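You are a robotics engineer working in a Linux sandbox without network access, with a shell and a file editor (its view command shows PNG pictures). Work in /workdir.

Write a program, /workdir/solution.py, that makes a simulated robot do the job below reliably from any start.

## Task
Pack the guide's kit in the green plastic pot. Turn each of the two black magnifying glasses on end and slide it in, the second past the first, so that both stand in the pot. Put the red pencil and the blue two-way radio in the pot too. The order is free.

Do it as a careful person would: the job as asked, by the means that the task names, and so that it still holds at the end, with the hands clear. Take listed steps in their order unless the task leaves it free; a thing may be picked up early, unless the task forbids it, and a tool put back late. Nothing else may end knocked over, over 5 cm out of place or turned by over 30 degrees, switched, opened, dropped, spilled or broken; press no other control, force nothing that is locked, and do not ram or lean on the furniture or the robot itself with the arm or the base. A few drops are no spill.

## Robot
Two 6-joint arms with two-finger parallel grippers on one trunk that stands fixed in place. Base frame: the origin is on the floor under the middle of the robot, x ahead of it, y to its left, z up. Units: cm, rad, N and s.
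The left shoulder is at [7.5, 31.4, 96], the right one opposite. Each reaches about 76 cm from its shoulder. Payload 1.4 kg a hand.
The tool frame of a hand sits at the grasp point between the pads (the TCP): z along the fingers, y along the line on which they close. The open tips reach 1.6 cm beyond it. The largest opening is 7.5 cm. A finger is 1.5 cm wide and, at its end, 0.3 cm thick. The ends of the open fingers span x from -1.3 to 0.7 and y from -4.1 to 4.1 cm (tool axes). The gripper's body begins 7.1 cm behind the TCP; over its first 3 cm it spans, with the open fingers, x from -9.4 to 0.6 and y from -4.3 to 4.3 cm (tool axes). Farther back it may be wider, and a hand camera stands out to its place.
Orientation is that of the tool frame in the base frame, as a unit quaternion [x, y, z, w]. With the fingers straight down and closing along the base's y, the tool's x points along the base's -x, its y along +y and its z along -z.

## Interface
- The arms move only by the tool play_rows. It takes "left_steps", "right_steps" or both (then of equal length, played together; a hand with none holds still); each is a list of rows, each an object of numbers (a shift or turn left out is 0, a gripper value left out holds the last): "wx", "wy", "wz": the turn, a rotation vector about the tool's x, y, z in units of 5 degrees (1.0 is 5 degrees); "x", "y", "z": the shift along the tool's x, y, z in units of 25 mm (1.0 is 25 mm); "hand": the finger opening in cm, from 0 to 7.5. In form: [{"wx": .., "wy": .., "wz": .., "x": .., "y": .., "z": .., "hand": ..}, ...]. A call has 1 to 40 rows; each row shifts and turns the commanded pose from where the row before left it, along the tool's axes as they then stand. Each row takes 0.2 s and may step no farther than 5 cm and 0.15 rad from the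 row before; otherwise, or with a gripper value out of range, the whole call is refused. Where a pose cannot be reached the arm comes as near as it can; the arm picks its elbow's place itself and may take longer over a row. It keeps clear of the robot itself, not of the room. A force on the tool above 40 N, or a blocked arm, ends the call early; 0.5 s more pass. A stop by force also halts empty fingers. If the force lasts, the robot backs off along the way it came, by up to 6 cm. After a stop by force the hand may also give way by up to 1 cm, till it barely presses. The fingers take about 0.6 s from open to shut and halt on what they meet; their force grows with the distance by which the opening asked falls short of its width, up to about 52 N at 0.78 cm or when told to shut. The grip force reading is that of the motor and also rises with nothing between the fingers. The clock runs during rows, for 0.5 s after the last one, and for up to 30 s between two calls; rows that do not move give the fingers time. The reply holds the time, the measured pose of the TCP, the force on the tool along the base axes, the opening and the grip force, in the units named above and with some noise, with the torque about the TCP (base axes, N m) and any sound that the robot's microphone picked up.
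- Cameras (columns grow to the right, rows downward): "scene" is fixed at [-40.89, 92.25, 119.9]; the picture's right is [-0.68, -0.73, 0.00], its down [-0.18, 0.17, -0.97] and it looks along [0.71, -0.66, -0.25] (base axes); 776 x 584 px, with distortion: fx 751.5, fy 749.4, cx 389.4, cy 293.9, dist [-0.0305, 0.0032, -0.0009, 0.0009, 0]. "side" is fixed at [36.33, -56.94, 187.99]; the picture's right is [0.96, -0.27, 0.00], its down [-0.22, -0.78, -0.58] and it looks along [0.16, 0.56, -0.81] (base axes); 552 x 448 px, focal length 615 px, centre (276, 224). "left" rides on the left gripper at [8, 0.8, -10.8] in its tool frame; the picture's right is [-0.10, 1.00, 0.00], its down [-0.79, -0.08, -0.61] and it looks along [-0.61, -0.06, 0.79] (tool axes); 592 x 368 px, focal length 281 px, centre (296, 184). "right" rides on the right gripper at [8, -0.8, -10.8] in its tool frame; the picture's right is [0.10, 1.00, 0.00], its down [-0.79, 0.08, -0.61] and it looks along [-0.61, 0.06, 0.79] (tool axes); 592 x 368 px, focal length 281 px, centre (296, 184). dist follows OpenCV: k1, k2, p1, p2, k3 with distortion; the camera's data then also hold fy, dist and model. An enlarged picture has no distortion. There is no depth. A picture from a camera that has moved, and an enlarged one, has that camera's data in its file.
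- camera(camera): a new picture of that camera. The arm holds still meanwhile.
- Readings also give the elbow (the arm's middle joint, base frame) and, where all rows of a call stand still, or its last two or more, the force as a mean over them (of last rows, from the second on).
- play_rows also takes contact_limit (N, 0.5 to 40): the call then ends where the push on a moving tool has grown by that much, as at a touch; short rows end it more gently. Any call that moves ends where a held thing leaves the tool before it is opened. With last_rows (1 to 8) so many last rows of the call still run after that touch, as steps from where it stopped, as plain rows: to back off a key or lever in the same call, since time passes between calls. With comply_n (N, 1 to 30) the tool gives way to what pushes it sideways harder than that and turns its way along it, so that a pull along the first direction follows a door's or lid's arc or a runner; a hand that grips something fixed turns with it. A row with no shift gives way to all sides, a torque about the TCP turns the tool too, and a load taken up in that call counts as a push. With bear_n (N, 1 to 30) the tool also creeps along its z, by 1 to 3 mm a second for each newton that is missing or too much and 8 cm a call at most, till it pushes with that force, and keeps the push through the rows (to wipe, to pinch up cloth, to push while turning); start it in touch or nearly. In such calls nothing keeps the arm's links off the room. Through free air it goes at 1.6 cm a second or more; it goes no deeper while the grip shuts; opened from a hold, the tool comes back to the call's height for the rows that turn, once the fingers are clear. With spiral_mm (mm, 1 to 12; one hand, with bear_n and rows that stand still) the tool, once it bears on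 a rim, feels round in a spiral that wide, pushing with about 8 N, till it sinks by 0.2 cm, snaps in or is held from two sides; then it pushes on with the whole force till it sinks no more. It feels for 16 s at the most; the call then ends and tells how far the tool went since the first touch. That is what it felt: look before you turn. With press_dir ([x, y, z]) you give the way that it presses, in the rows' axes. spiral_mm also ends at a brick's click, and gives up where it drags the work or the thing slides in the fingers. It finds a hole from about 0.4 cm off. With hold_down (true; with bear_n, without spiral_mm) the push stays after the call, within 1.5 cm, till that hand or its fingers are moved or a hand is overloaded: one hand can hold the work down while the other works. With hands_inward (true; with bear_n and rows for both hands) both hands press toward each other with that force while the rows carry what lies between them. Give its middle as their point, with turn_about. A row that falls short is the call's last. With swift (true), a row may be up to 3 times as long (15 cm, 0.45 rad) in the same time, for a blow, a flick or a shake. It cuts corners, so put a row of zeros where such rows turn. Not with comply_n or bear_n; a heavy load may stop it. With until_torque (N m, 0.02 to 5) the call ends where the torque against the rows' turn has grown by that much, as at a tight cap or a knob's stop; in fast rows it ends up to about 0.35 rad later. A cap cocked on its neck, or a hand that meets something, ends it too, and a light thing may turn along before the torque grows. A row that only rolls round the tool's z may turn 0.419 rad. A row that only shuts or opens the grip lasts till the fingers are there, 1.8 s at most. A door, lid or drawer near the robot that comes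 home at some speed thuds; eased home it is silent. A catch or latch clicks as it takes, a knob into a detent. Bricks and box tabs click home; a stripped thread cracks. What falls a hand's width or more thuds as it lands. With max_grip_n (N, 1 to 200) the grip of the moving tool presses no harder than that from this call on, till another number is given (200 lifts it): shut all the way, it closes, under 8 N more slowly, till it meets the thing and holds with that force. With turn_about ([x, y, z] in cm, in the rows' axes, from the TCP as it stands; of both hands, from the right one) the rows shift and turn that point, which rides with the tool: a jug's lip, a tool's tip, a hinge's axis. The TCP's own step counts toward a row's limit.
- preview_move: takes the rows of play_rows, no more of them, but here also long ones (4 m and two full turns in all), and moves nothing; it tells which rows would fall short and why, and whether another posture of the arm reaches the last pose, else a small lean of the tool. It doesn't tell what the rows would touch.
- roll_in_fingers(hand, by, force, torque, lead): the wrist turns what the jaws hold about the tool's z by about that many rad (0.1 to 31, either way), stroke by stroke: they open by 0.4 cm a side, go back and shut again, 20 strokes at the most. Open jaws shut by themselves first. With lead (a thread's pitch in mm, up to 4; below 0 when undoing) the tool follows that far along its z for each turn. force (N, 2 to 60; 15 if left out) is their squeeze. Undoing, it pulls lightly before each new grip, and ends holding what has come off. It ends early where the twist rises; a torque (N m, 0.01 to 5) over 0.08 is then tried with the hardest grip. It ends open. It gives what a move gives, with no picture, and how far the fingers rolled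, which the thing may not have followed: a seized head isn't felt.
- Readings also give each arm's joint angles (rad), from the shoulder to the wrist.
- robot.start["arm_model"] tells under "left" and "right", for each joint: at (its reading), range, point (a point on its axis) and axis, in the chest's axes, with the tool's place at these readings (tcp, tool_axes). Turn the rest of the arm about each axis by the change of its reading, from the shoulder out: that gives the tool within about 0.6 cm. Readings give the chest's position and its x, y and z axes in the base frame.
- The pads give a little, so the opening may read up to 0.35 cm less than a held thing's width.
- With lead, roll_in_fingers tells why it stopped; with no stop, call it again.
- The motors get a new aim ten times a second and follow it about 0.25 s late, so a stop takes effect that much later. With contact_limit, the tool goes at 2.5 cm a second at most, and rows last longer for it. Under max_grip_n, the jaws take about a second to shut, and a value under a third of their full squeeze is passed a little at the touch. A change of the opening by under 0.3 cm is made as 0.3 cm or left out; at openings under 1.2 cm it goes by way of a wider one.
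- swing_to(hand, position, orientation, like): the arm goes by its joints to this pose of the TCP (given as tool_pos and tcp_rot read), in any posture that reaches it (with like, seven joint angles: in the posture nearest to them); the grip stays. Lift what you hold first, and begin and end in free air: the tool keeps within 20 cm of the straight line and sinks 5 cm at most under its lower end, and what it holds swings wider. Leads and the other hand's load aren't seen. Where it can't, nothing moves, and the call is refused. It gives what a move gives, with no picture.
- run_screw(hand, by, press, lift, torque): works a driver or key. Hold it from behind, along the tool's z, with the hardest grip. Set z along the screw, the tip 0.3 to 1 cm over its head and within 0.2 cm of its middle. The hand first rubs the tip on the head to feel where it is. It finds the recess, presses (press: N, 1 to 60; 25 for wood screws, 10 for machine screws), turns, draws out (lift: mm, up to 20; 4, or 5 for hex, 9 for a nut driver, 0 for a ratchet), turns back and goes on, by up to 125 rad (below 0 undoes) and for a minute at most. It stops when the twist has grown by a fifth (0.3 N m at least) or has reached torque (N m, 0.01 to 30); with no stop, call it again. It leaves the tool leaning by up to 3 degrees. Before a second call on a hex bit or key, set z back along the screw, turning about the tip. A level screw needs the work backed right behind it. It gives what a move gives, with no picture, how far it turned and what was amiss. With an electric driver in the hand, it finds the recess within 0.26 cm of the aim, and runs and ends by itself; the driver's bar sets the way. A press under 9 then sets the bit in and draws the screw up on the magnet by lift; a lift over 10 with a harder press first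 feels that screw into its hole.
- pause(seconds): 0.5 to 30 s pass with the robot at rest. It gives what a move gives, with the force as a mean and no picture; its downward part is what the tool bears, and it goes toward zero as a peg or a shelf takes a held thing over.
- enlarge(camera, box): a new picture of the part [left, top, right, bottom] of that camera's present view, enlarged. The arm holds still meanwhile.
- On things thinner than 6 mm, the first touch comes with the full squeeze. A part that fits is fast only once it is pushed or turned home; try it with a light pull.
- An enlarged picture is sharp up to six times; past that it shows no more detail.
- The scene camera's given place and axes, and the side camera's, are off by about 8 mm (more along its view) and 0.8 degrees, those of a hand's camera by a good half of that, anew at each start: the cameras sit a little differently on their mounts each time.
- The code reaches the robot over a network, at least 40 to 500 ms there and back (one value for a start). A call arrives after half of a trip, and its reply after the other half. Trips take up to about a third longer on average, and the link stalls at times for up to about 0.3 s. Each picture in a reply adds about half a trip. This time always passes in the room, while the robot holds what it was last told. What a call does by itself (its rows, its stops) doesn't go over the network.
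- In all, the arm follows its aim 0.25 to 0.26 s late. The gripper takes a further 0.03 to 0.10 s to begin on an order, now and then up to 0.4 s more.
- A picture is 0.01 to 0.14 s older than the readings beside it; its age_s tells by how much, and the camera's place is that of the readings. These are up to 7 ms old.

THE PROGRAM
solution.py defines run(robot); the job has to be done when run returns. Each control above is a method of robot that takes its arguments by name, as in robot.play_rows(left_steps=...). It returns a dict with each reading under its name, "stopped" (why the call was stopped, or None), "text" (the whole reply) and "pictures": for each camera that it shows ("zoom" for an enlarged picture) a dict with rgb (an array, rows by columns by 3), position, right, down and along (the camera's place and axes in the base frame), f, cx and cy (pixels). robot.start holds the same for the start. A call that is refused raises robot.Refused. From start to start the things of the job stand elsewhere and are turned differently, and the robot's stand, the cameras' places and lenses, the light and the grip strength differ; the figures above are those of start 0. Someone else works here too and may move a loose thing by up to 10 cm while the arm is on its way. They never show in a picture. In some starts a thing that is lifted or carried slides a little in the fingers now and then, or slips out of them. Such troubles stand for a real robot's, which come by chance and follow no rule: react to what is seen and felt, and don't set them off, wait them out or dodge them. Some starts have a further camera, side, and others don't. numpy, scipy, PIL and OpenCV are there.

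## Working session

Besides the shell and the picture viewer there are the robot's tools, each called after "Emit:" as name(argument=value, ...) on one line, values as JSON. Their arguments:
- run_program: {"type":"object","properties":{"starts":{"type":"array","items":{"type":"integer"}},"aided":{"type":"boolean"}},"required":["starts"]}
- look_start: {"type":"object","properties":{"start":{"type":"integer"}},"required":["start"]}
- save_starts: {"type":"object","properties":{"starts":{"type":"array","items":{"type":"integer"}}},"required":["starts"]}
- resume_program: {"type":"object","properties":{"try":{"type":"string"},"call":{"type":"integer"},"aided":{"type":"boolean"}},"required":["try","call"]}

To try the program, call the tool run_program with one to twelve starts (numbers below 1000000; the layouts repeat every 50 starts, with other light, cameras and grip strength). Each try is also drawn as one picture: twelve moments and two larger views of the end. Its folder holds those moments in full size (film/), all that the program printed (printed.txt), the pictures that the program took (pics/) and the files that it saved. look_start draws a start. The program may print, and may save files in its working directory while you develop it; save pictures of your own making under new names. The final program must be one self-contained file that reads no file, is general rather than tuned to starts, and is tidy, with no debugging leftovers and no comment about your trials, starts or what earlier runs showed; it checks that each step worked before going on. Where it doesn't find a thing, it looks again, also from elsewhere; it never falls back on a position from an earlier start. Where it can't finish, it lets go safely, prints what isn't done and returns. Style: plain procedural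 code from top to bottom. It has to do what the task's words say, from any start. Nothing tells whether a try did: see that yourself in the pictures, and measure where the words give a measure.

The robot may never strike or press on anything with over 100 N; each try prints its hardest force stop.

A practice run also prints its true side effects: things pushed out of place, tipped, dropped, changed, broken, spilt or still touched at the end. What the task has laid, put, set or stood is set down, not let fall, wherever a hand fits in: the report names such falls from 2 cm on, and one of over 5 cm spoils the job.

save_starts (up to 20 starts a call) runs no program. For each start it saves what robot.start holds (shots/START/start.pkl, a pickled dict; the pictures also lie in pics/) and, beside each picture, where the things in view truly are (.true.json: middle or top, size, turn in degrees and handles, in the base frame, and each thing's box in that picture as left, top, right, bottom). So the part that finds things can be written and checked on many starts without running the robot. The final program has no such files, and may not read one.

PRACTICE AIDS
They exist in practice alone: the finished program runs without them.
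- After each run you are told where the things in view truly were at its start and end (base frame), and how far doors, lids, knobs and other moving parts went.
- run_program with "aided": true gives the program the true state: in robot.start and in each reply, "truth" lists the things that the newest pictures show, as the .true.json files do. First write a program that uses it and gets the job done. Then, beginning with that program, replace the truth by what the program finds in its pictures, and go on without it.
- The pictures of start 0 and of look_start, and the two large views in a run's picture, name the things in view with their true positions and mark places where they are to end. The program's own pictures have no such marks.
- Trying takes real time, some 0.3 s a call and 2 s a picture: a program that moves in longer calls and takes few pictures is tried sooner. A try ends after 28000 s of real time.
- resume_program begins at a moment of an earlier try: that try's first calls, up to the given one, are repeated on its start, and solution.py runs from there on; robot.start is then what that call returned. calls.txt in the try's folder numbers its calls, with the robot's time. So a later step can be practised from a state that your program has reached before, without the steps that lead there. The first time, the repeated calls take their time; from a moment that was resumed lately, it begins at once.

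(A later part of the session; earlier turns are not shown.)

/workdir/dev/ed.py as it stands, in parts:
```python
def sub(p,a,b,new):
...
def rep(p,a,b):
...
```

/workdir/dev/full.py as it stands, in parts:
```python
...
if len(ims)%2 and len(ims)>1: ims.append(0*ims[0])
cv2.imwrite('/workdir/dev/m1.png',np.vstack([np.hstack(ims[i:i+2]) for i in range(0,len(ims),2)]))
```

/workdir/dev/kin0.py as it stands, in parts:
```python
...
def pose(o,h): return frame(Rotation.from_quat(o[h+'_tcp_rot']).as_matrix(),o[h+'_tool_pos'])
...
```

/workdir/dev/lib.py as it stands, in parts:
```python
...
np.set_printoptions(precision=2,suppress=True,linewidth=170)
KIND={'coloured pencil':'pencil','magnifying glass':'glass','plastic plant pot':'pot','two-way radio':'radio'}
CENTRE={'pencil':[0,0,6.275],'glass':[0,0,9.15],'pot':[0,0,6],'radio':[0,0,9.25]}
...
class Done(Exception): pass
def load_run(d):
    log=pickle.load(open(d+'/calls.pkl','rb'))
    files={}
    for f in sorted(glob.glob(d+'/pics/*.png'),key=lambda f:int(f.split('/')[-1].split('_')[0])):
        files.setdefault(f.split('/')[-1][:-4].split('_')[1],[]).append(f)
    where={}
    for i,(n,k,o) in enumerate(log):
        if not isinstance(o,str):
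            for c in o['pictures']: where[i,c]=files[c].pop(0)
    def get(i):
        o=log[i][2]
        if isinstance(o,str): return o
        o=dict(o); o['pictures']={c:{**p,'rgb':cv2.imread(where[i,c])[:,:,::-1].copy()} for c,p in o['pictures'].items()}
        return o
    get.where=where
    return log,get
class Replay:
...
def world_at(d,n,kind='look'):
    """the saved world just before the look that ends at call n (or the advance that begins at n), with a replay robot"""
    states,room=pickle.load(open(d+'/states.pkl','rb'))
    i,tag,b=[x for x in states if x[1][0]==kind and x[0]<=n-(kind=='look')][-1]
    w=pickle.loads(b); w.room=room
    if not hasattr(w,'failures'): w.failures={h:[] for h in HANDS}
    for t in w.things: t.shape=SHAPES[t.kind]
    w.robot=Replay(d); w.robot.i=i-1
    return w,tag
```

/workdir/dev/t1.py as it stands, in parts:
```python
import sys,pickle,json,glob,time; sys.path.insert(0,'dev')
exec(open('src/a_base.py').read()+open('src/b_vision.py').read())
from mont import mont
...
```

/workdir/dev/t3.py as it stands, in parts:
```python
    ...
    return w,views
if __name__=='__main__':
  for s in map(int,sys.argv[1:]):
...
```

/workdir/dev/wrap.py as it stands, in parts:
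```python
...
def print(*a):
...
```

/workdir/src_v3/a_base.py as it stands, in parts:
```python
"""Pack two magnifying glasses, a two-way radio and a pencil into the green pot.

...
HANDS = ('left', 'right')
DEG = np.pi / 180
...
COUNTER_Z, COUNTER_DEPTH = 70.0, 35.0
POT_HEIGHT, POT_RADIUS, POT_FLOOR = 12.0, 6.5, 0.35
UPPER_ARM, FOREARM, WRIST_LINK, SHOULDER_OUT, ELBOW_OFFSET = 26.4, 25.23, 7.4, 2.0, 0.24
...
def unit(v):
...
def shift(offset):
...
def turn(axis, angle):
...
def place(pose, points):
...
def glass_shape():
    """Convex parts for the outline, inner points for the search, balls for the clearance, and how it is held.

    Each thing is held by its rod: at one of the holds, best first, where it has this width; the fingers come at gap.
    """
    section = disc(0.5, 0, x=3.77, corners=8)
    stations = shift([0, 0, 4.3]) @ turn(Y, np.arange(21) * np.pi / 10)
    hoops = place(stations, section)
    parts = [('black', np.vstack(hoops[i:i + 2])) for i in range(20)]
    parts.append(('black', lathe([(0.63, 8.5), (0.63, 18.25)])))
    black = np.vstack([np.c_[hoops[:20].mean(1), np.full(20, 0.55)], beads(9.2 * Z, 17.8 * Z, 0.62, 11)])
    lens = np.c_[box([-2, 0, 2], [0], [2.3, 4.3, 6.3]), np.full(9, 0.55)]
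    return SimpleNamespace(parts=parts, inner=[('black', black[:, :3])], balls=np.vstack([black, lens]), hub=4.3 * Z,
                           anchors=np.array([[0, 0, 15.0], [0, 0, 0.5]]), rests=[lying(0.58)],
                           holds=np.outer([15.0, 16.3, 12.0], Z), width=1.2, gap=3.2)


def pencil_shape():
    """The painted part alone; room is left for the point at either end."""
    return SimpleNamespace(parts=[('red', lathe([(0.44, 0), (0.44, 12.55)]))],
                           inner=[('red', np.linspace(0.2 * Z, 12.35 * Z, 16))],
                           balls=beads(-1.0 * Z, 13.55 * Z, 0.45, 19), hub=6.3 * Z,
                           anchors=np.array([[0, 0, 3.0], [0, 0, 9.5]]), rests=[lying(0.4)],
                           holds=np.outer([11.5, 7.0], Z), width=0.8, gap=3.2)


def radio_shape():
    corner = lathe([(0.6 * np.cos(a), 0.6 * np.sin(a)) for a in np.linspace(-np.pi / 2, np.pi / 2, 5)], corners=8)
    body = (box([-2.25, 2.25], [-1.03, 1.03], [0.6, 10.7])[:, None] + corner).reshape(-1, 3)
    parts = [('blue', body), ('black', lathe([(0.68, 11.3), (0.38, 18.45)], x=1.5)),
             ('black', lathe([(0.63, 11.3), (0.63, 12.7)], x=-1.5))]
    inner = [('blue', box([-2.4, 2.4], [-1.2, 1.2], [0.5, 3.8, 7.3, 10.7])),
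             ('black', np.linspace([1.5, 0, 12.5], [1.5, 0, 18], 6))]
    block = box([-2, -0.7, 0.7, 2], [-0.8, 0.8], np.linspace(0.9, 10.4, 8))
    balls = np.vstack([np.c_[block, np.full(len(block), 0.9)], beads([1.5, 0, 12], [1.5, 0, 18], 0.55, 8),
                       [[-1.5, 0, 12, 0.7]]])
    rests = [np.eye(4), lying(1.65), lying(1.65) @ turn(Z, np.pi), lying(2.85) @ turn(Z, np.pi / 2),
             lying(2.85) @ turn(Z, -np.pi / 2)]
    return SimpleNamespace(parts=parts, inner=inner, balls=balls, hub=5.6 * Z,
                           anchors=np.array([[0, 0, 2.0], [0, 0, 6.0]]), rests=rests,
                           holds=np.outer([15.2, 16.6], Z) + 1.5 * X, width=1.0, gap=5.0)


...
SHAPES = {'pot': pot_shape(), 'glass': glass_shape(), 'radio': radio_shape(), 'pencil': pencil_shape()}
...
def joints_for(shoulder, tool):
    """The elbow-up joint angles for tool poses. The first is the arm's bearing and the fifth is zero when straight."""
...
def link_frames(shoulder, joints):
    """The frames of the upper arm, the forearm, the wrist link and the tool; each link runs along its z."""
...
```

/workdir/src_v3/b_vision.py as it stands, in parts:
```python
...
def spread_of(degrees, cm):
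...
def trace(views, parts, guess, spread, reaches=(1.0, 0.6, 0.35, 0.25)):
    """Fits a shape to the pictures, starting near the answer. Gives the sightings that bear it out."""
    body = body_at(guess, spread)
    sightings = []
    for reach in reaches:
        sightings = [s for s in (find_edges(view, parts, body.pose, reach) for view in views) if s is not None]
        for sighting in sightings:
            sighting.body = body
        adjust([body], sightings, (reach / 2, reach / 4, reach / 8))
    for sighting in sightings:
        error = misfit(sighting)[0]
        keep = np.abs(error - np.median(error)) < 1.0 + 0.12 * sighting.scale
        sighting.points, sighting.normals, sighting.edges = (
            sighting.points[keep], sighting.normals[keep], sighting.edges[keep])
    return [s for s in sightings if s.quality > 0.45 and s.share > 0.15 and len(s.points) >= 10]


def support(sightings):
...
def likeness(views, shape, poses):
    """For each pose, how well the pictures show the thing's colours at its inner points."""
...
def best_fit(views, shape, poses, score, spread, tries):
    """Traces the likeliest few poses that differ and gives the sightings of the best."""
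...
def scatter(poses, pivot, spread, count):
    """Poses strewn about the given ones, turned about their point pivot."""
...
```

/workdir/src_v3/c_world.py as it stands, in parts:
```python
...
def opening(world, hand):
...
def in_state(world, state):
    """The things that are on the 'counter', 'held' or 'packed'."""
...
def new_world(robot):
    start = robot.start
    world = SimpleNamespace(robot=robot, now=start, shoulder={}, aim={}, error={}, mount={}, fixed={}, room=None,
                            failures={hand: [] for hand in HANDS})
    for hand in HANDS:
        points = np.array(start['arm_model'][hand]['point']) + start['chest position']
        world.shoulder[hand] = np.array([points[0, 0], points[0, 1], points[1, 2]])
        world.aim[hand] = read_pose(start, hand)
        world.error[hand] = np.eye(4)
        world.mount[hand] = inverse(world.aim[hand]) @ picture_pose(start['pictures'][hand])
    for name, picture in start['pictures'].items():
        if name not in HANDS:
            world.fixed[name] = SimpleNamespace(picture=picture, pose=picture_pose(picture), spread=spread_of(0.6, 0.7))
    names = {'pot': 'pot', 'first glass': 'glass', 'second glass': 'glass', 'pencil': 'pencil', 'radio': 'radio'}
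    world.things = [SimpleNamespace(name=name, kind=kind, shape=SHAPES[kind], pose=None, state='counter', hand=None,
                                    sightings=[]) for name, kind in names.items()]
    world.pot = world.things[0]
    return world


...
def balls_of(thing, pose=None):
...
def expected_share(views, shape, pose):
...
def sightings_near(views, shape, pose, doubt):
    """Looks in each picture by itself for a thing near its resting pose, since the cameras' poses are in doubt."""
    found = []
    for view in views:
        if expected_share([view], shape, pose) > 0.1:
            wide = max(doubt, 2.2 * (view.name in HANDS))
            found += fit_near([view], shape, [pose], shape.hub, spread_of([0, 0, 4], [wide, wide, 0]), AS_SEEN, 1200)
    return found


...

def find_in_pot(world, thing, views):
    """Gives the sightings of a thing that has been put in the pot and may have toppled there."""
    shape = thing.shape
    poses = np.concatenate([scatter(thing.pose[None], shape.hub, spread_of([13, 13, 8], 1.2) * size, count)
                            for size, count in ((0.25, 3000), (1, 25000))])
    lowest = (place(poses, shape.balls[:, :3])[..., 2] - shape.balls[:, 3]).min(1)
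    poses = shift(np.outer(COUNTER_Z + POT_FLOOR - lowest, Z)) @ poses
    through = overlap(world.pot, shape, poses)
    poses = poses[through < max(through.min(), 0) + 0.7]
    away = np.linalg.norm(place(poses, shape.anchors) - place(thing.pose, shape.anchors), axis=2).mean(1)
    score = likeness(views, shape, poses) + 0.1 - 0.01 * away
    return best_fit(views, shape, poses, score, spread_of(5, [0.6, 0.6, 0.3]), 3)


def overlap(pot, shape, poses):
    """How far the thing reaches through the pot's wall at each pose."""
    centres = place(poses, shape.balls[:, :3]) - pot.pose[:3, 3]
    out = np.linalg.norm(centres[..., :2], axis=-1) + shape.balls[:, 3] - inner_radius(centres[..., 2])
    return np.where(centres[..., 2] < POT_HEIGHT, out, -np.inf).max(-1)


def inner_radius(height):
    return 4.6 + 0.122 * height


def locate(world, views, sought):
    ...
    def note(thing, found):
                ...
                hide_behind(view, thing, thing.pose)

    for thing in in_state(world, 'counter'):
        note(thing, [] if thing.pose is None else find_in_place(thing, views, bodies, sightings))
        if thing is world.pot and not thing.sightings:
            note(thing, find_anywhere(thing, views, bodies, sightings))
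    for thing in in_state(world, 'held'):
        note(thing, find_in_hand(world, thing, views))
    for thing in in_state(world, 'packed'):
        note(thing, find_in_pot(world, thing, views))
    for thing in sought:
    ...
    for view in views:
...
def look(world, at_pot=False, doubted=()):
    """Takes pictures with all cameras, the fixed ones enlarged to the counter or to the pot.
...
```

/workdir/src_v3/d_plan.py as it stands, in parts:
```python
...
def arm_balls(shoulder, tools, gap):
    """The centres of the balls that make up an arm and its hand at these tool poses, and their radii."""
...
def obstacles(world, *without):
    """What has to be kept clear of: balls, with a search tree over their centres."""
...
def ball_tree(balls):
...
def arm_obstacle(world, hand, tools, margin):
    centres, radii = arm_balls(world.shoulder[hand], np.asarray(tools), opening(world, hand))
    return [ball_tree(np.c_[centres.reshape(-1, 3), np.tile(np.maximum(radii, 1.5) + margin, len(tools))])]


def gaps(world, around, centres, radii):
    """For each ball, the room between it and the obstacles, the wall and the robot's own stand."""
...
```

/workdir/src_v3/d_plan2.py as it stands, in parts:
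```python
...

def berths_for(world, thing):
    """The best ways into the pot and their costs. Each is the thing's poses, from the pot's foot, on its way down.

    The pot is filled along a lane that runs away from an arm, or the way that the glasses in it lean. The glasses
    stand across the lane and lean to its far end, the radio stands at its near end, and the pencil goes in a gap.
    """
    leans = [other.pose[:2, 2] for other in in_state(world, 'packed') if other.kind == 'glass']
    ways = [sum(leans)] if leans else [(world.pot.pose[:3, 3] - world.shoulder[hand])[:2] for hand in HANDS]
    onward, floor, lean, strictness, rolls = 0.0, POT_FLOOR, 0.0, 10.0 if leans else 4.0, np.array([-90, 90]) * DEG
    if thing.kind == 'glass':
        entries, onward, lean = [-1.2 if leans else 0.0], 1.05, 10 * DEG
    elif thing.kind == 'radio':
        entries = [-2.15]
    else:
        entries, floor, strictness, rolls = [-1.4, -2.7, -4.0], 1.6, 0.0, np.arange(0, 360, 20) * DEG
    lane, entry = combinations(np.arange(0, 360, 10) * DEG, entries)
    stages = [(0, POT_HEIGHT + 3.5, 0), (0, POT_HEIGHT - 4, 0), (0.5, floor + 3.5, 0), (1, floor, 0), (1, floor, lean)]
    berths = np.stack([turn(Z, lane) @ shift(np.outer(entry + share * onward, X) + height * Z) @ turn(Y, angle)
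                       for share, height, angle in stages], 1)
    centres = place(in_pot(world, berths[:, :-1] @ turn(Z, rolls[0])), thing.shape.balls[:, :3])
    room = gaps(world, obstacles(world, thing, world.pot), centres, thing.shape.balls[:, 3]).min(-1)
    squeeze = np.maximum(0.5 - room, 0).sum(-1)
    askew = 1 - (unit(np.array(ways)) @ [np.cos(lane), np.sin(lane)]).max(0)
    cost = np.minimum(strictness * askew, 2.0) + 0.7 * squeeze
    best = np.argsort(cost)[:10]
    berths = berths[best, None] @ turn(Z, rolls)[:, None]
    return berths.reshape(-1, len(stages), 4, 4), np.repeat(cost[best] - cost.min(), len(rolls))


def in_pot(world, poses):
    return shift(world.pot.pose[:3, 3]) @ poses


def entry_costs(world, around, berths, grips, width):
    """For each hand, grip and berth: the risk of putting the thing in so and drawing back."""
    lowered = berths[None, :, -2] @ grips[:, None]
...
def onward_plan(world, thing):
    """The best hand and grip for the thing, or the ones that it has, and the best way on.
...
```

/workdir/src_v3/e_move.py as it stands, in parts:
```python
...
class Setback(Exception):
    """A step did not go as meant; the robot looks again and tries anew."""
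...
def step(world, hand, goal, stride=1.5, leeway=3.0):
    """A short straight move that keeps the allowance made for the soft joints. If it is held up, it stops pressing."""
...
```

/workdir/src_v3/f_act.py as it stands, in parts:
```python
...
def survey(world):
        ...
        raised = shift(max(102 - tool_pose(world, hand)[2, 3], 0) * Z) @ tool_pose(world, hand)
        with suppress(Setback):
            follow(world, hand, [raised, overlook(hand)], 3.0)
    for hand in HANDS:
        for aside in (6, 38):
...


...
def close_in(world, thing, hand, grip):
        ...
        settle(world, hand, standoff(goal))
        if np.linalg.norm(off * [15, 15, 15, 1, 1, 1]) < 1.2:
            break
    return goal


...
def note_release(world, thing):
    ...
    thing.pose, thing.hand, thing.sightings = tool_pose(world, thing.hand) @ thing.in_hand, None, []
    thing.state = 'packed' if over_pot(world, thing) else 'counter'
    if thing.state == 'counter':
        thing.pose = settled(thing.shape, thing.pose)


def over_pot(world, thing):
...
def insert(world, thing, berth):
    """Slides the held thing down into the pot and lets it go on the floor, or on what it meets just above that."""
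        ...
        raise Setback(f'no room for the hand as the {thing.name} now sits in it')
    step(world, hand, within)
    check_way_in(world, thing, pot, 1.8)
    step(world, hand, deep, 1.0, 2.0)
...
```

```bash
cd /workdir && python3 - <<'E'
import sys; sys.path.insert(0,'dev')
from ed import *
rep('src/b_vision.py',"    return [s for s in sightings if s.quality > 0.45 and s.share > 0.15 and len(s.points) >= 10]","    return [s for s in sightings if s.quality > 0.45 and len(s.points) >= (10 if s.share > 0.15 else 30)]")
rep('src/c_world.py',"        if expected_share([view], shape, pose) > 0.1:","        if expected_share([view], shape, pose) > 0.07:")
rep('src/d_plan.py',"""    centres, radii = arm_balls(world.shoulder[hand], np.asarray(tools), opening(world, hand))
    return [ball_tree(np.c_[centres.reshape(-1, 3), np.tile(np.maximum(radii, 1.5) + margin, len(tools))])]
""","""    """+'"""'+"""The whole arm at these tool poses, as obstacles for the other one."""+'"""'+"""
    shoulder, tools = world.shoulder[hand], np.asarray(tools)
    centres, radii = arm_balls(shoulder, tools, opening(world, hand))
    upper = place(link_frames(shoulder, joints_for(shoulder, tools))[0], np.linspace(-8 * Z, UPPER_ARM * Z, 8))
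    sizes = np.r_[np.maximum(radii, 1.5), np.full(8, 5.5)] + margin
    return [ball_tree(np.c_[np.concatenate([centres, upper], 1).reshape(-1, 3), np.tile(sizes, len(tools))])]
""")
E
python3 dev/t17.py; cat dev/t14.py
```

```text
014_start15 76 [('scene', 0.9, 146, 0.4), ('side', 0.91, 102, 0.7), ('left', 1.0, 35, 0.2), ('right', 0.98, 159, 0.7)] rel shift in tool [ 1.17  0.37 -0.16] [ 4.8  -0.68  2.38]
017_start13 80 [('scene', 0.91, 158, 0.5), ('left', 1.0, 57, 0.3), ('right', 0.97, 31, 0.7)] rel shift in tool [ 0.49  0.06 -0.44] [ 0.23 -0.19  0.02]
017_start22 90 [('scene', 0.96, 134, 0.8), ('left', 1.0, 54, 0.2)] rel shift in tool [-0.17 -1.09 -0.69] [1.85 3.61 1.3 ]
017_start22 111 [('scene', 0.99, 160, 0.5), ('left', 1.0, 52, 0.2)] rel shift in tool [-0.57 -0.86 -0.11] [2.21 2.12 1.65]
017_start23 17 [('scene', 0.9, 159, 0.7), ('left', 1.0, 53, 0.1)] rel shift in tool [0.99 1.64 0.06] [ 3.42 -1.97  1.7 ]
017_start23 36 [('scene', 0.94, 158, 0.6), ('left', 1.0, 54, 0.3)] rel shift in tool [0.8  1.96 0.22] [ 1.38 -3.24  0.38]
017_start23 56 [('scene', 0.87, 146, 0.5), ('left', 1.0, 52, 0.3)] rel shift in tool [0.69 1.86 0.08] [ 1.13 -2.8   1.05]
017_start23 61 [('scene', 0.86, 151, 0.6), ('left', 1.0, 54, 0.3)] rel shift in tool [1.49 0.05 0.57] [2.39 0.57 0.43]
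017_start29 39 [('scene', 0.94, 179, 0.5), ('left', 1.0, 47, 0.1), ('right', 0.99, 227, 0.4)] rel shift in tool [0.34 0.28 0.05] [-1.14 -1.02 -1.15]
017_start29 86 [('scene', 0.9, 188, 0.6), ('left', 1.0, 50, 0.1), ('right', 0.99, 102, 0.3)] rel shift in tool [ 0.1  -0.3  -0.08] [ 1.66 -0.4  -1.86]
exec(open('/workdir/dev/lib.py').read())
class Stop(Exception): pass
def travel(world,hand,goal): raise Stop(hand,goal)
def park(world,hand): raise Stop(hand,None)
for d in sys.argv[1:]:
    states,room=pickle.load(open(d+'/states.pkl','rb')); o=''; seen=set()
    for n,tag,b in states:
        if tag[0]!='advance' or tag[1] in seen: continue
        w,_=world_at(d,n,'advance'); t=[t for t in w.things if t.name==tag[1]][0]
        if t.state!='held': continue
        p=onward_plan(w,t)
        if p.berth is None: continue
        seen.add(tag[1]); tg=w.pot.pose[:3,3]+14*Z; s=tg-w.fixed['scene'].pose[:3,3]; sb=np.degrees(np.arctan2(s[1],s[0]))
        try: insert(w,t,p.berth)
        except Stop as e:
            h,g=e.args
            if g is None: o+=f' | {h[0]} PARK'; g=overlook(h)
            v=tg-(g@w.mount[h])[:3,3]; b=np.degrees(np.arctan2(v[1],v[0])); c,r=arm_balls(w.shoulder[h],g,7.5)
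            blk=''.join(k[:2] for k,f in w.fixed.items() if np.where((c-tg)@unit(f.pose[:3,3]-tg)>0,np.linalg.norm(np.cross(c-tg,unit(f.pose[:3,3]-tg)),axis=-1)-r,99).min()<3)
            o+=f' | {h[0]} sep {abs((b-sb+90)%180-90):2.0f} d{np.linalg.norm(v):.0f} {blk:2}'
        except Setback as e: o+=' | '+str(e)
    print(d[-7:],'scene %4.0f'%sb,o,flush=True)
```

```bash
cd /workdir && python3 - <<'E'
import sys; sys.path.insert(0,'dev')
from ed import *
rep('src/f_act.py',"""        if np.linalg.norm(off * [15, 15, 15, 1, 1, 1]) < 1.2:
            break
    return goal
""","""        guided = any(sighting.view.name == hand for sighting in thing.sightings)
        if guided and np.linalg.norm(off * [15, 15, 15, 1, 1, 1]) < 1.2:
            break
    if not guided:
        raise Setback(f'the camera of the {hand} hand does not show the {thing.name}')
    return goal
""")
rep('src/f_act.py',"""    step(world, hand, within)
    check_way_in""","""    thing.tried.append(berth[0, :2, 3])
    step(world, hand, within)
    check_way_in""")
rep('src/f_act.py',"""    with suppress(Setback):
        step(world, hand, shift(1.0 * Z) @ down, 1.0, 1.5)
        step(""","""    step(world, hand, shift(1.0 * Z) @ down, 1.0, 1.8)
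    with suppress(Setback):
        step(""")
rep('src/c_world.py',"sightings=[]) for name","sightings=[], tried=[]) for name")
sub('src/d_plan2.py','def berths_for','def in_pot','''def berths_for(world, thing):
    """The best ways into the pot and their costs. Each is the thing's poses, from the pot's foot, on its way down.

    The pot is filled along a lane that runs away from an arm, or the way that the glasses in it lean. The glasses
    stand across the lane and lean to its far end, and the radio stands at its near end. The pencil goes down along
    the wall, in a gap beside the radio. A way that has been tried in vain costs more.
    """
    pot = world.pot.pose[:3, 3]
    leans = [other.pose[:3, 2] if other.kind == 'glass' else pot - other.pose[:3, 3]
             for other in in_state(world, 'packed') if other.kind != 'pencil']
    ways = np.array([sum(leans)] if leans else [pot - world.shoulder[hand] for hand in HANDS])[:, :2]
    onward, floor, lean, strictness, rolls = 0.0, POT_FLOOR, 0.0, 10.0 if leans else 4.0, np.array([-90, 90]) * DEG
    if thing.kind == 'glass':
        entry, onward, lean = -1.2 if leans else 0.0, 1.05, 10 * DEG
    elif thing.kind == 'radio':
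        entry = -2.15
    else:
        entry, onward, floor, strictness, rolls = -4.7, 0.8, 1.6, 1.0, np.arange(0, 360, 20) * DEG
    lane = np.arange(0, 360, 10) * DEG
    stages = [(0, POT_HEIGHT + 3.5, 0), (0, POT_HEIGHT - 4, 0), (0.5, floor + 3.5, 0), (1, floor, 0), (1, floor, lean)]
    berths = turn(Z, lane)[:, None] @ [shift([entry + share * onward, 0, height]) @ turn(Y, angle)
                                       for share, height, angle in stages]
    centres = place(in_pot(world, berths[:, :-1] @ turn(Z, rolls[0])), thing.shape.balls[:, :3])
    room = gaps(world, obstacles(world, thing, world.pot), centres, thing.shape.balls[:, 3]).min(-1)
    squeeze = np.maximum(0.5 - room, 0).sum(-1)
    askew = 1 - (unit(ways) @ [np.cos(lane), np.sin(lane)]).max(0)
    cost = np.minimum(strictness * askew, 2.0) + 0.7 * squeeze
    for spot in thing.tried:
        cost += 1.2 * np.exp(-((berths[:, 0, :2, 3] - spot) ** 2).sum(1) / 6)
    best = np.argsort(cost)[:10]
    berths = berths[best, None] @ turn(Z, rolls)[:, None]
    return berths.reshape(-1, len(stages), 4, 4), np.repeat(cost[best] - cost.min(), len(rolls))


''')
rep('dev/lib.py',"    for t in w.things: t.shape=SHAPES[t.kind]\n","    for t in w.things: t.shape=SHAPES[t.kind]; t.tried=getattr(t,'tried',[])\n")
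E
cat > dev/t18.py <<'E'
exec(open('/workdir/dev/lib.py').read())
tiles=[]
for d in sys.argv[1:]:
    states,room=pickle.load(open(d+'/states.pkl','rb')); log=pickle.load(open(d+'/calls.pkl','rb'))
    for n,tag,b in states:
        if tag!=('advance','pencil'): continue
        w,_=world_at(d,n,'advance'); t=w.things[3]
        if t.state!='held': continue
        p=onward_plan(w,t)
        if p.berth is None: continue
        pot=w.pot.pose[:3,3]; S=15; im=np.full((220,220,3),255,np.uint8); P=lambda q:(int(110-q[1]*S),int(110-q[0]*S))
        for r in (4.6,6.06): cv2.circle(im,(110,110),int(r*S),(0,160,0),1)
        for o,c in zip(w.things[1:],[(0,0,0),(120,120,120),0,(255,0,0)]):
            if o.state=='packed':
                for bl in balls_of(o): cv2.circle(im,P(bl[:3]-pot),int(bl[3]*S),c,1)
        tr={}
        for _,_,o in log[:n+1]:
            if not isinstance(o,str) and o.get('truth'):
                x=o['truth']
                for y in (x.get('things',[]) if isinstance(x,dict) else x): tr[y['name']]=y
        r,q=tr['two-way radio'],tr['plastic plant pot']; c=np.array(r['centre'])-q['centre']
        cv2.polylines(im,[np.array([P(x) for x in place(shift(c)@turn(Z,r['yaw']*DEG),np.array([[-2.85,-1.65,0],[2.85,-1.65,0],[2.85,1.65,0],[-2.85,1.65,0]]))])],True,(255,160,0),2)
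        for k in (0,3): cv2.circle(im,P(p.berth[k,:3,3]),int(0.45*S),(0,0,255),-1 if k else 1)
        cv2.putText(im,'%s %.1f'%(d.split('/')[-1].replace('_start','/'),p.cost),(2,12),0,0.45,(0,0,0),1); tiles.append(im); break
while len(tiles)%6: tiles.append(0*tiles[0])
cv2.imwrite('/workdir/dev/m1.png',np.vstack([np.hstack(tiles[i:i+6]) for i in range(0,len(tiles),6)]))
E
python3 dev/t18.py runs/014_* runs/017_*
```

```text
(no output)
```

View /workdir/dev/m1.png

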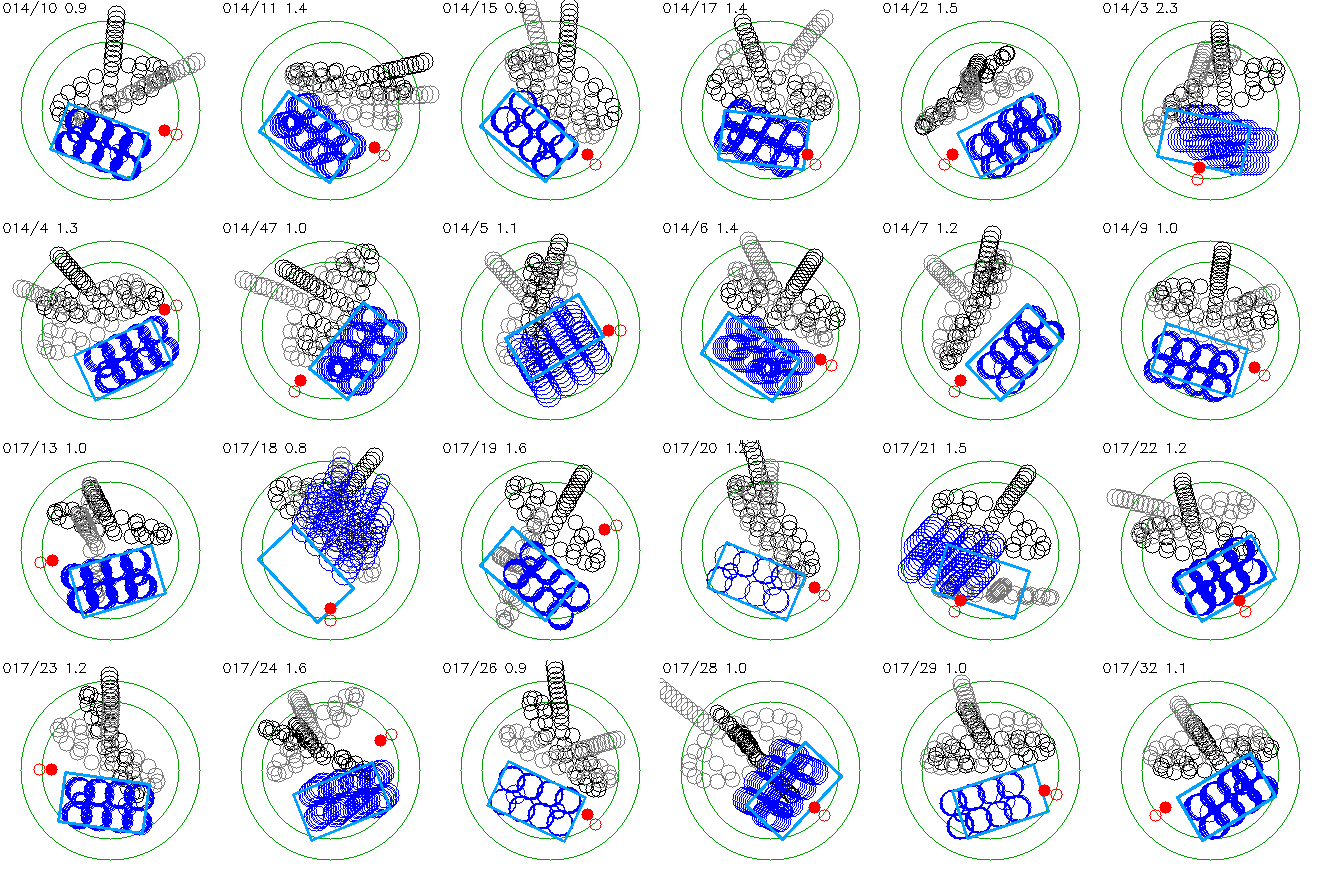

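```bash
cd /workdir && python3 - <<'E'
import sys; sys.path.insert(0,'dev')
from ed import *
sub('src/c_world.py','def find_in_pot','def overlap','''def find_in_pot(world, thing, views):
    """Gives the sightings of a packed thing: as it last stood, or else toppled from where it was let go."""
    shape, released = thing.shape, in_pot(world, thing.released)
    unmoved = trace(views, shape.parts, thing.pose, spread_of(1.2, 0.25))
    if support(unmoved) > 0.6 * expected_share(views, shape, thing.pose):
        return unmoved
    poses = np.concatenate([scatter(released[None], shape.hub, spread_of([15, 15, 8], 1.2) * size, count)
                            for size, count in ((0.25, 3000), (shape.toppling, 25000))])
    lowest = (place(poses, shape.balls[:, :3])[..., 2] - shape.balls[:, 3]).min(1)
    poses = shift(np.outer(COUNTER_Z + POT_FLOOR - lowest, Z)) @ poses
    through = overlap(world.pot, shape, poses)
    poses = poses[through < max(through.min(), 0) + 0.7]
    marks = shape.balls[::3, :3]
    away = np.linalg.norm(place(poses, marks) - place(thing.pose, marks), axis=2).mean(1)
    score = likeness(views, shape, poses) + 0.1 - 0.015 * away
    moved = best_fit(views, shape, poses, score, spread_of(4, [0.5, 0.5, 0.3]), 3)
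    return moved if support(moved) > 1.2 * support(unmoved) + 0.1 else unmoved


def in_pot(world, poses):
    return shift(world.pot.pose[:3, 3]) @ poses


''')
rep('src/d_plan2.py','''def in_pot(world, poses):
    return shift(world.pot.pose[:3, 3]) @ poses


''','')
rep('src/c_world.py',"""    for thing in in_state(world, 'packed'):
        note(thing, find_in_pot""","""    for thing in reversed(in_state(world, 'packed')):
        note(thing, find_in_pot""")
rep('src/f_act.py',"""    thing.state = 'packed' if over_pot(world, thing) else 'counter'
""","""    thing.state = 'packed' if over_pot(world, thing) else 'counter'
    thing.released = shift(-world.pot.pose[:3, 3]) @ thing.pose
""")
rep('src/a_base.py',"width=1.2, gap=3.2)","width=1.2, gap=3.2, toppling=1.0)")
rep('src/a_base.py',"width=0.8, gap=3.2)","width=0.8, gap=3.2, toppling=1.0)")
rep('src/a_base.py',"width=1.0, gap=5.0)","width=1.0, gap=5.0, toppling=0.3)")
E
cat > dev/t19.py <<'E'
# replays the looks of a run with the present code, carrying the packed things' poses along
exec(open('/workdir/dev/lib.py').read())
import multiprocessing as mp
cv2.setNumThreads(1)
def one(d):
    states,room=pickle.load(open(d+'/states.pkl','rb')); log=pickle.load(open(d+'/calls.pkl','rb')); rel={}; cur={}; errs=[]; out=None
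    for n,tag,b in states:
        w=pickle.loads(b); w.room=room
        for t in w.things: t.shape=SHAPES[t.kind]; t.tried=[]
        pk=in_state(w,'packed')
        if not pk: continue
        for t in pk:
            if t.name not in rel: rel[t.name]=cur[t.name]=shift(-w.pot.pose[:3,3])@t.pose
            t.released=rel[t.name]; t.pose=in_pot(w,cur[t.name])
        if tag==('advance','pencil') and w.things[3].state=='held':
            p=onward_plan(w,w.things[3])
            if p.berth is not None:
                tr={}
                for _,_,o in log[:n+1]:
                    if not isinstance(o,str) and o.get('truth'):
                        x=o['truth']; x=x.get('things',[]) if isinstance(x,dict) else x
                        for nm in set(y['name'] for y in x):
                            ys=[y for y in x if y['name']==nm]
                            if len(ys)>=len(tr.get(nm,[])): tr[nm]=ys
                return d,[(t.kind,balls_of(t,cur[t.name])) for t in pk],p.berth,p.cost,tr,errs
        if tag[0]!='look': continue
        w.robot=Replay(d); w.robot.i=n-1
        look(w,at_pot=tag[1])
        for t in pk: cur[t.name]=shift(-w.pot.pose[:3,3])@t.pose
        errs.append(sum(not t.sightings for t in pk))
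if __name__=='__main__':
    res=[r for r in mp.Pool(2).map(one,sys.argv[1:],1) if r]; tiles=[]
    for d,things,berth,cost,tr,errs in res:
        S=15; im=np.full((220,220,3),255,np.uint8); P=lambda q:(int(110-q[1]*S),int(110-q[0]*S))
        for r in (4.6,6.06): cv2.circle(im,(110,110),int(r*S),(0,160,0),1)
        for (k,bs),c in zip(things,[(0,0,0),(140,140,140),(255,0,0)]):
            for bl in bs: cv2.circle(im,P(bl),int(bl[3]*S),c,1)
            if k=='glass': cv2.circle(im,P(bs[:20,:3].mean(0)*0.645+bs[30,:3]*0.355),3,(0,200,255),-1)
        r,q=tr['two-way radio'][0],tr['plastic plant pot'][0]; c=np.array(r['centre'])-q['centre']
        cv2.polylines(im,[np.array([P(x) for x in place(shift(c)@turn(Z,r['yaw']*DEG),np.array([[-2.85,-1.65,0],[2.85,-1.65,0],[2.85,1.65,0],[-2.85,1.65,0]]))])],True,(255,160,0),2)
        for g in tr['magnifying glass']: cv2.drawMarker(im,P(np.array(g['centre'])-q['centre']),(255,0,255),0,10,2)
        for k in (0,3): cv2.circle(im,P(berth[k,:3,3]),int(0.45*S),(0,0,255),-1 if k else 1)
        cv2.putText(im,'%s %.1f m%d/%d'%(d.split('/')[-1].replace('_start','/'),cost,sum(errs),len(errs)),(2,12),0,0.45,(0,0,0),1); tiles.append(im)
    while len(tiles)%6: tiles.append(0*tiles[0])
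    cv2.imwrite('/workdir/dev/m1.png',np.vstack([np.hstack(tiles[i:i+6]) for i in range(0,len(tiles),6)]))
E
time OMP_NUM_THREADS=1 OPENBLAS_NUM_THREADS=1 python3 dev/t19.py runs/014_start3 runs/014_start5 runs/014_start11 runs/017_start1[3-9] runs/017_start2[0-8] 2>&1 | tail
```

```text
real	3m31.276s
user	6m21.572s
sys	0m8.621s
```

View /workdir/dev/m1.png

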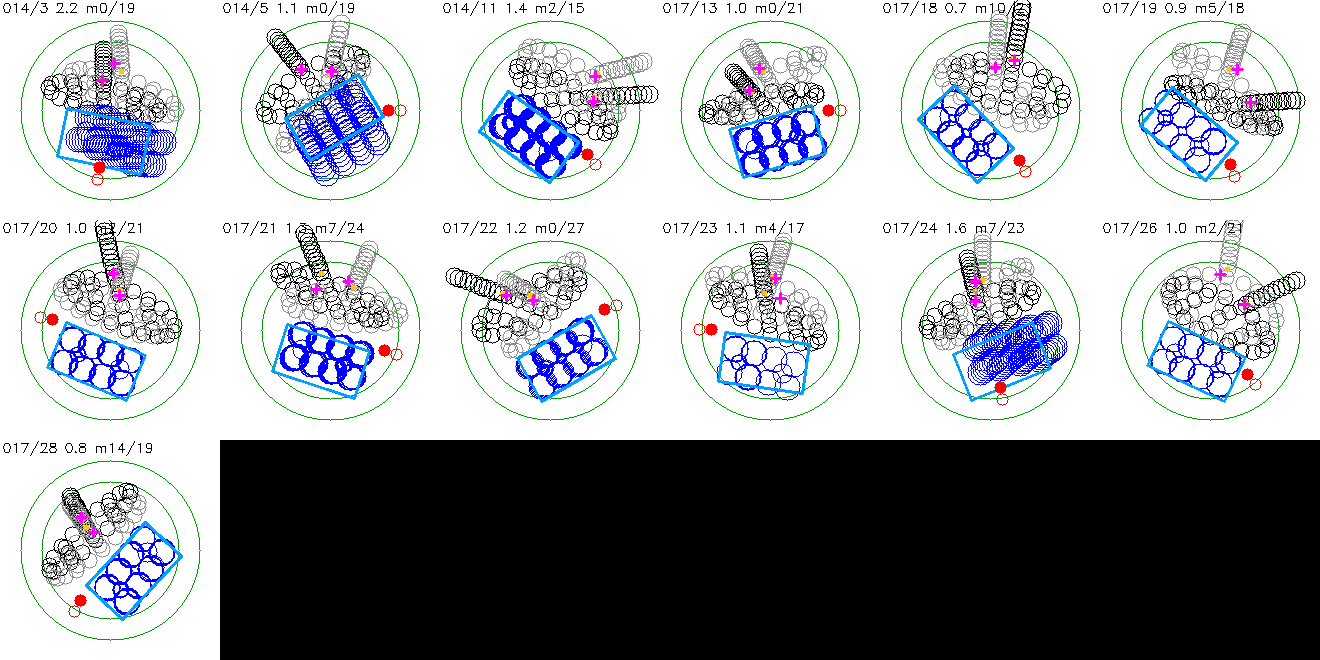

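```bash
cd /workdir && cat > dev/t20.py <<'E'
exec(open('/workdir/dev/lib.py').read())
_fp=find_in_pot; _tr=trace
for d in sys.argv[1:]:
    states,room=pickle.load(open(d+'/states.pkl','rb')); log=pickle.load(open(d+'/calls.pkl','rb')); rel={}; cur={}; print(d)
    for n,tag,b in states:
        w=pickle.loads(b); w.room=room
        for t in w.things: t.shape=SHAPES[t.kind]; t.tried=[]
        pk=in_state(w,'packed')
        if w.things[4].state!='packed' or tag[0]!='look': continue
        for t in pk:
            if t.name not in rel: rel[t.name]=cur[t.name]=shift(-w.pot.pose[:3,3])@t.pose
            t.released=rel[t.name]; t.pose=in_pot(w,cur[t.name]); t.stood=cur[t.name]
        w.robot=Replay(d); w.robot.i=n-1
        look(w,at_pot=tag[1]); t=w.things[4]
        for u in pk: cur[u.name]=shift(-w.pot.pose[:3,3])@u.pose
        tr={}
        for _,_,o in log[:n+4]:
            if not isinstance(o,str) and o.get('truth'):
                x=o['truth']
                for y in (x.get('things',[]) if isinstance(x,dict) else x): tr[y['name']]=y
        c=np.array(tr['two-way radio']['centre'])-tr['plastic plant pot']['centre']+[0,0,6]
        print(n,tag[1],'axis',t.pose[:2,2],'mid',place(cur['radio'],np.array([[0,0,9.25]]))[0],'true',c,[(s.view.name[:2],round(float(s.quality),1),len(s.points)) for s in t.sightings], 'was',rel['radio'][:2,2])
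E
OMP_NUM_THREADS=1 python3 dev/t20.py runs/017_start24 runs/014_start3 runs/014_start5
```

```text
runs/017_start24
212 True axis [ 0.   -0.01] mid [-2.16 -0.74  9.97] true [-2.1 -0.8  9.6] [('sc', 0.8, 56), ('le', 0.7, 50), ('ri', 0.8, 56)] was [0. 0.]
218 False axis [ 0.   -0.01] mid [-2.16 -0.74  9.97] true [-2.1 -0.8  9.6] [] was [0. 0.]
223 False axis [-0.09  0.11] mid [-1.53 -1.28  9.67] true [-2.1 -0.8  9.6] [('le', 0.9, 64)] was [0. 0.]
237 True axis [-0.01  0.07] mid [-1.91 -1.24 10.11] true [-2.1 -0.8  9.6] [('sc', 0.6, 39), ('le', 0.7, 56)] was [0. 0.]
242 True axis [0.01 0.03] mid [-2.1  -1.27 10.19] true [-2.1 -0.8  9.6] [('sc', 0.7, 44), ('le', 0.8, 44)] was [0. 0.]
246 True axis [0.01 0.02] mid [-2.28 -1.03 10.13] true [-2.1 -0.8  9.6] [('sc', 0.8, 47), ('ri', 1.0, 42)] was [0. 0.]
250 True axis [ 0.01 -0.02] mid [-2.2  -0.8   9.73] true [-2.1 -0.8  9.6] [('sc', 0.8, 46), ('ri', 0.5, 30)] was [0. 0.]
258 True axis [ 0.   -0.01] mid [-2.1  -0.74  9.87] true [-2.1 -0.9  9.6] [('sc', 0.9, 59)] was [0. 0.]
264 False axis [-0.   -0.01] mid [-2.13 -0.82 10.04] true [-2.1 -0.9  9.6] [('sc', 0.8, 52), ('le', 0.8, 61)] was [0. 0.]
runs/014_start3
185 True axis [ 0.02 -0.01] mid [-2.21  0.41 10.01] true [-2.1  0.4  9.6] [('sc', 0.8, 46), ('si', 0.5, 48), ('le', 0.7, 52), ('ri', 0.5, 22)] was [-0.01  0.  ]
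193 False axis [0.   0.15] mid [-2.03 -0.19 10.11] true [-2.1  0.4  9.6] [('si', 0.8, 53)] was [-0.01  0.  ]
201 False axis [0.   0.15] mid [-2.05 -0.19 10.14] true [-2.1  0.4  9.6] [('si', 0.8, 58)] was [-0.01  0.  ]
219 True axis [0.01 0.08] mid [-1.99  0.11 10.04] true [-2.1  0.4  9.6] [('si', 0.9, 57), ('le', 0.5, 42)] was [-0.01  0.  ]
224 True axis [0.02 0.04] mid [-2.    0.21 10.07] true [-2.1  0.4  9.6] [('si', 0.8, 50), ('le', 0.6, 38), ('ri', 0.9, 34)] was [-0.01  0.  ]
229 True axis [0.03 0.03] mid [-1.96  0.16  9.95] true [-2.1  0.4  9.6] [('si', 0.6, 37), ('le', 0.6, 42), ('ri', 0.5, 27)] was [-0.01  0.  ]
239 True axis [0.03 0.02] mid [-2.03  0.31 10.31] true [-2.2  0.3  9.6] [('si', 0.6, 50), ('le', 0.7, 52), ('ri', 0.5, 26)] was [-0.01  0.  ]
246 False axis [0.04 0.01] mid [-2.38  0.04 10.11] true [-2.2  0.3  9.6] [('sc', 0.7, 42), ('si', 0.5, 42), ('ri', 0.7, 50)] was [-0.01  0.  ]
runs/014_start5
179 True axis [0.18 0.11] mid [-0.53 -0.18 10.13] true [-0.5 -0.3  9.8] [('sc', 0.8, 60), ('si', 0.9, 29), ('le', 0.6, 60), ('ri', 0.7, 47)] was [-0.03 -0.02]
186 False axis [0.19 0.1 ] mid [-0.83 -0.24 10.25] true [-0.5 -0.3  9.8] [('si', 0.7, 60), ('le', 0.7, 53)] was [-0.03 -0.02]
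192 False axis [0.21 0.11] mid [-0.77 -0.16 10.28] true [-0.5 -0.3  9.8] [('si', 0.8, 63), ('le', 0.7, 50)] was [-0.03 -0.02]
205 True axis [0.16 0.06] mid [-0.48 -0.21  9.96] true [-0.5 -0.3  9.8] [('sc', 0.8, 54), ('le', 0.8, 56)] was [-0.03 -0.02]
213 True axis [0.16 0.09] mid [-0.5  -0.22 10.08] true [-0.5 -0.3  9.8] [('sc', 0.8, 61), ('si', 0.6, 17), ('le', 0.7, 63)] was [-0.03 -0.02]
218 True axis [0.18 0.1 ] mid [-0.56 -0.23 10.03] true [-0.5 -0.3  9.8] [('sc', 0.9, 48), ('le', 0.7, 44)] was [-0.03 -0.02]
223 True axis [0.17 0.09] mid [-0.54 -0.39 10.1 ] true [-0.5 -0.3  9.8] [('le', 0.6, 41)] was [-0.03 -0.02]
232 True axis [0.15 0.08] mid [-0.51 -0.26 10.25] true [-0.6 -0.3  9.8] [('sc', 0.5, 23), ('le', 0.7, 63)] was [-0.03 -0.02]
240 False axis [ 0.11 -0.01] mid [-0.38  0.45  9.7 ] true [-0.6 -0.3  9.8] [('sc', 0.6, 47), ('si', 0.5, 42), ('ri', 0.6, 50)] was [-0.03 -0.02]
```

```bash
cd /workdir && python3 - <<'E'
import sys; sys.path.insert(0,'dev')
from ed import *
rep('src/c_world.py',"    return moved if support(moved) > 1.2 * support(unmoved) + 0.1 else unmoved","    return moved if len(moved) > 1 and support(moved) > 1.2 * support(unmoved) + 0.1 else unmoved")
E
cat > dev/main_noside.py <<'E'

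_new_world = new_world
def new_world(robot):
    world = _new_world(robot)
    if int(robot.start['pictures']['scene']['rgb'].sum()) % 2:
        world.fixed.pop('side', None); print('no side camera')
    return world
E
OMP_NUM_THREADS=1 python3 dev/t20.py runs/017_start24 | cut -c1-90; python3 dev/build.py dbg dev/main_noside.py
```

```text
runs/017_start24
212 True axis [ 0.   -0.01] mid [-2.16 -0.74  9.97] true [-2.1 -0.8  9.6] [('sc', 0.8, 56)
218 False axis [ 0.   -0.01] mid [-2.16 -0.74  9.97] true [-2.1 -0.8  9.6] [] was [0. 0.]
223 False axis [ 0.   -0.01] mid [-0.79 -0.29  9.97] true [-2.1 -0.8  9.6] [] was [0. 0.]
237 True axis [-0.02 -0.05] mid [-2.07 -0.7   9.89] true [-2.1 -0.8  9.6] [('sc', 0.9, 56)
242 True axis [-0.02 -0.06] mid [-2.16 -0.94 10.04] true [-2.1 -0.8  9.6] [('sc', 0.9, 57)
246 True axis [-0.03 -0.06] mid [-2.12 -0.6   9.82] true [-2.1 -0.8  9.6] [('sc', 0.9, 53)
250 True axis [-0.01 -0.04] mid [-2.15 -0.7   9.77] true [-2.1 -0.8  9.6] [('sc', 0.9, 48)
258 True axis [-0.01 -0.03] mid [-2.06 -0.65  9.85] true [-2.1 -0.9  9.6] [('sc', 0.9, 57)
264 False axis [-0.01 -0.02] mid [-2.1  -0.67  9.93] true [-2.1 -0.9  9.6] [('sc', 0.8, 53
1747 lines
```

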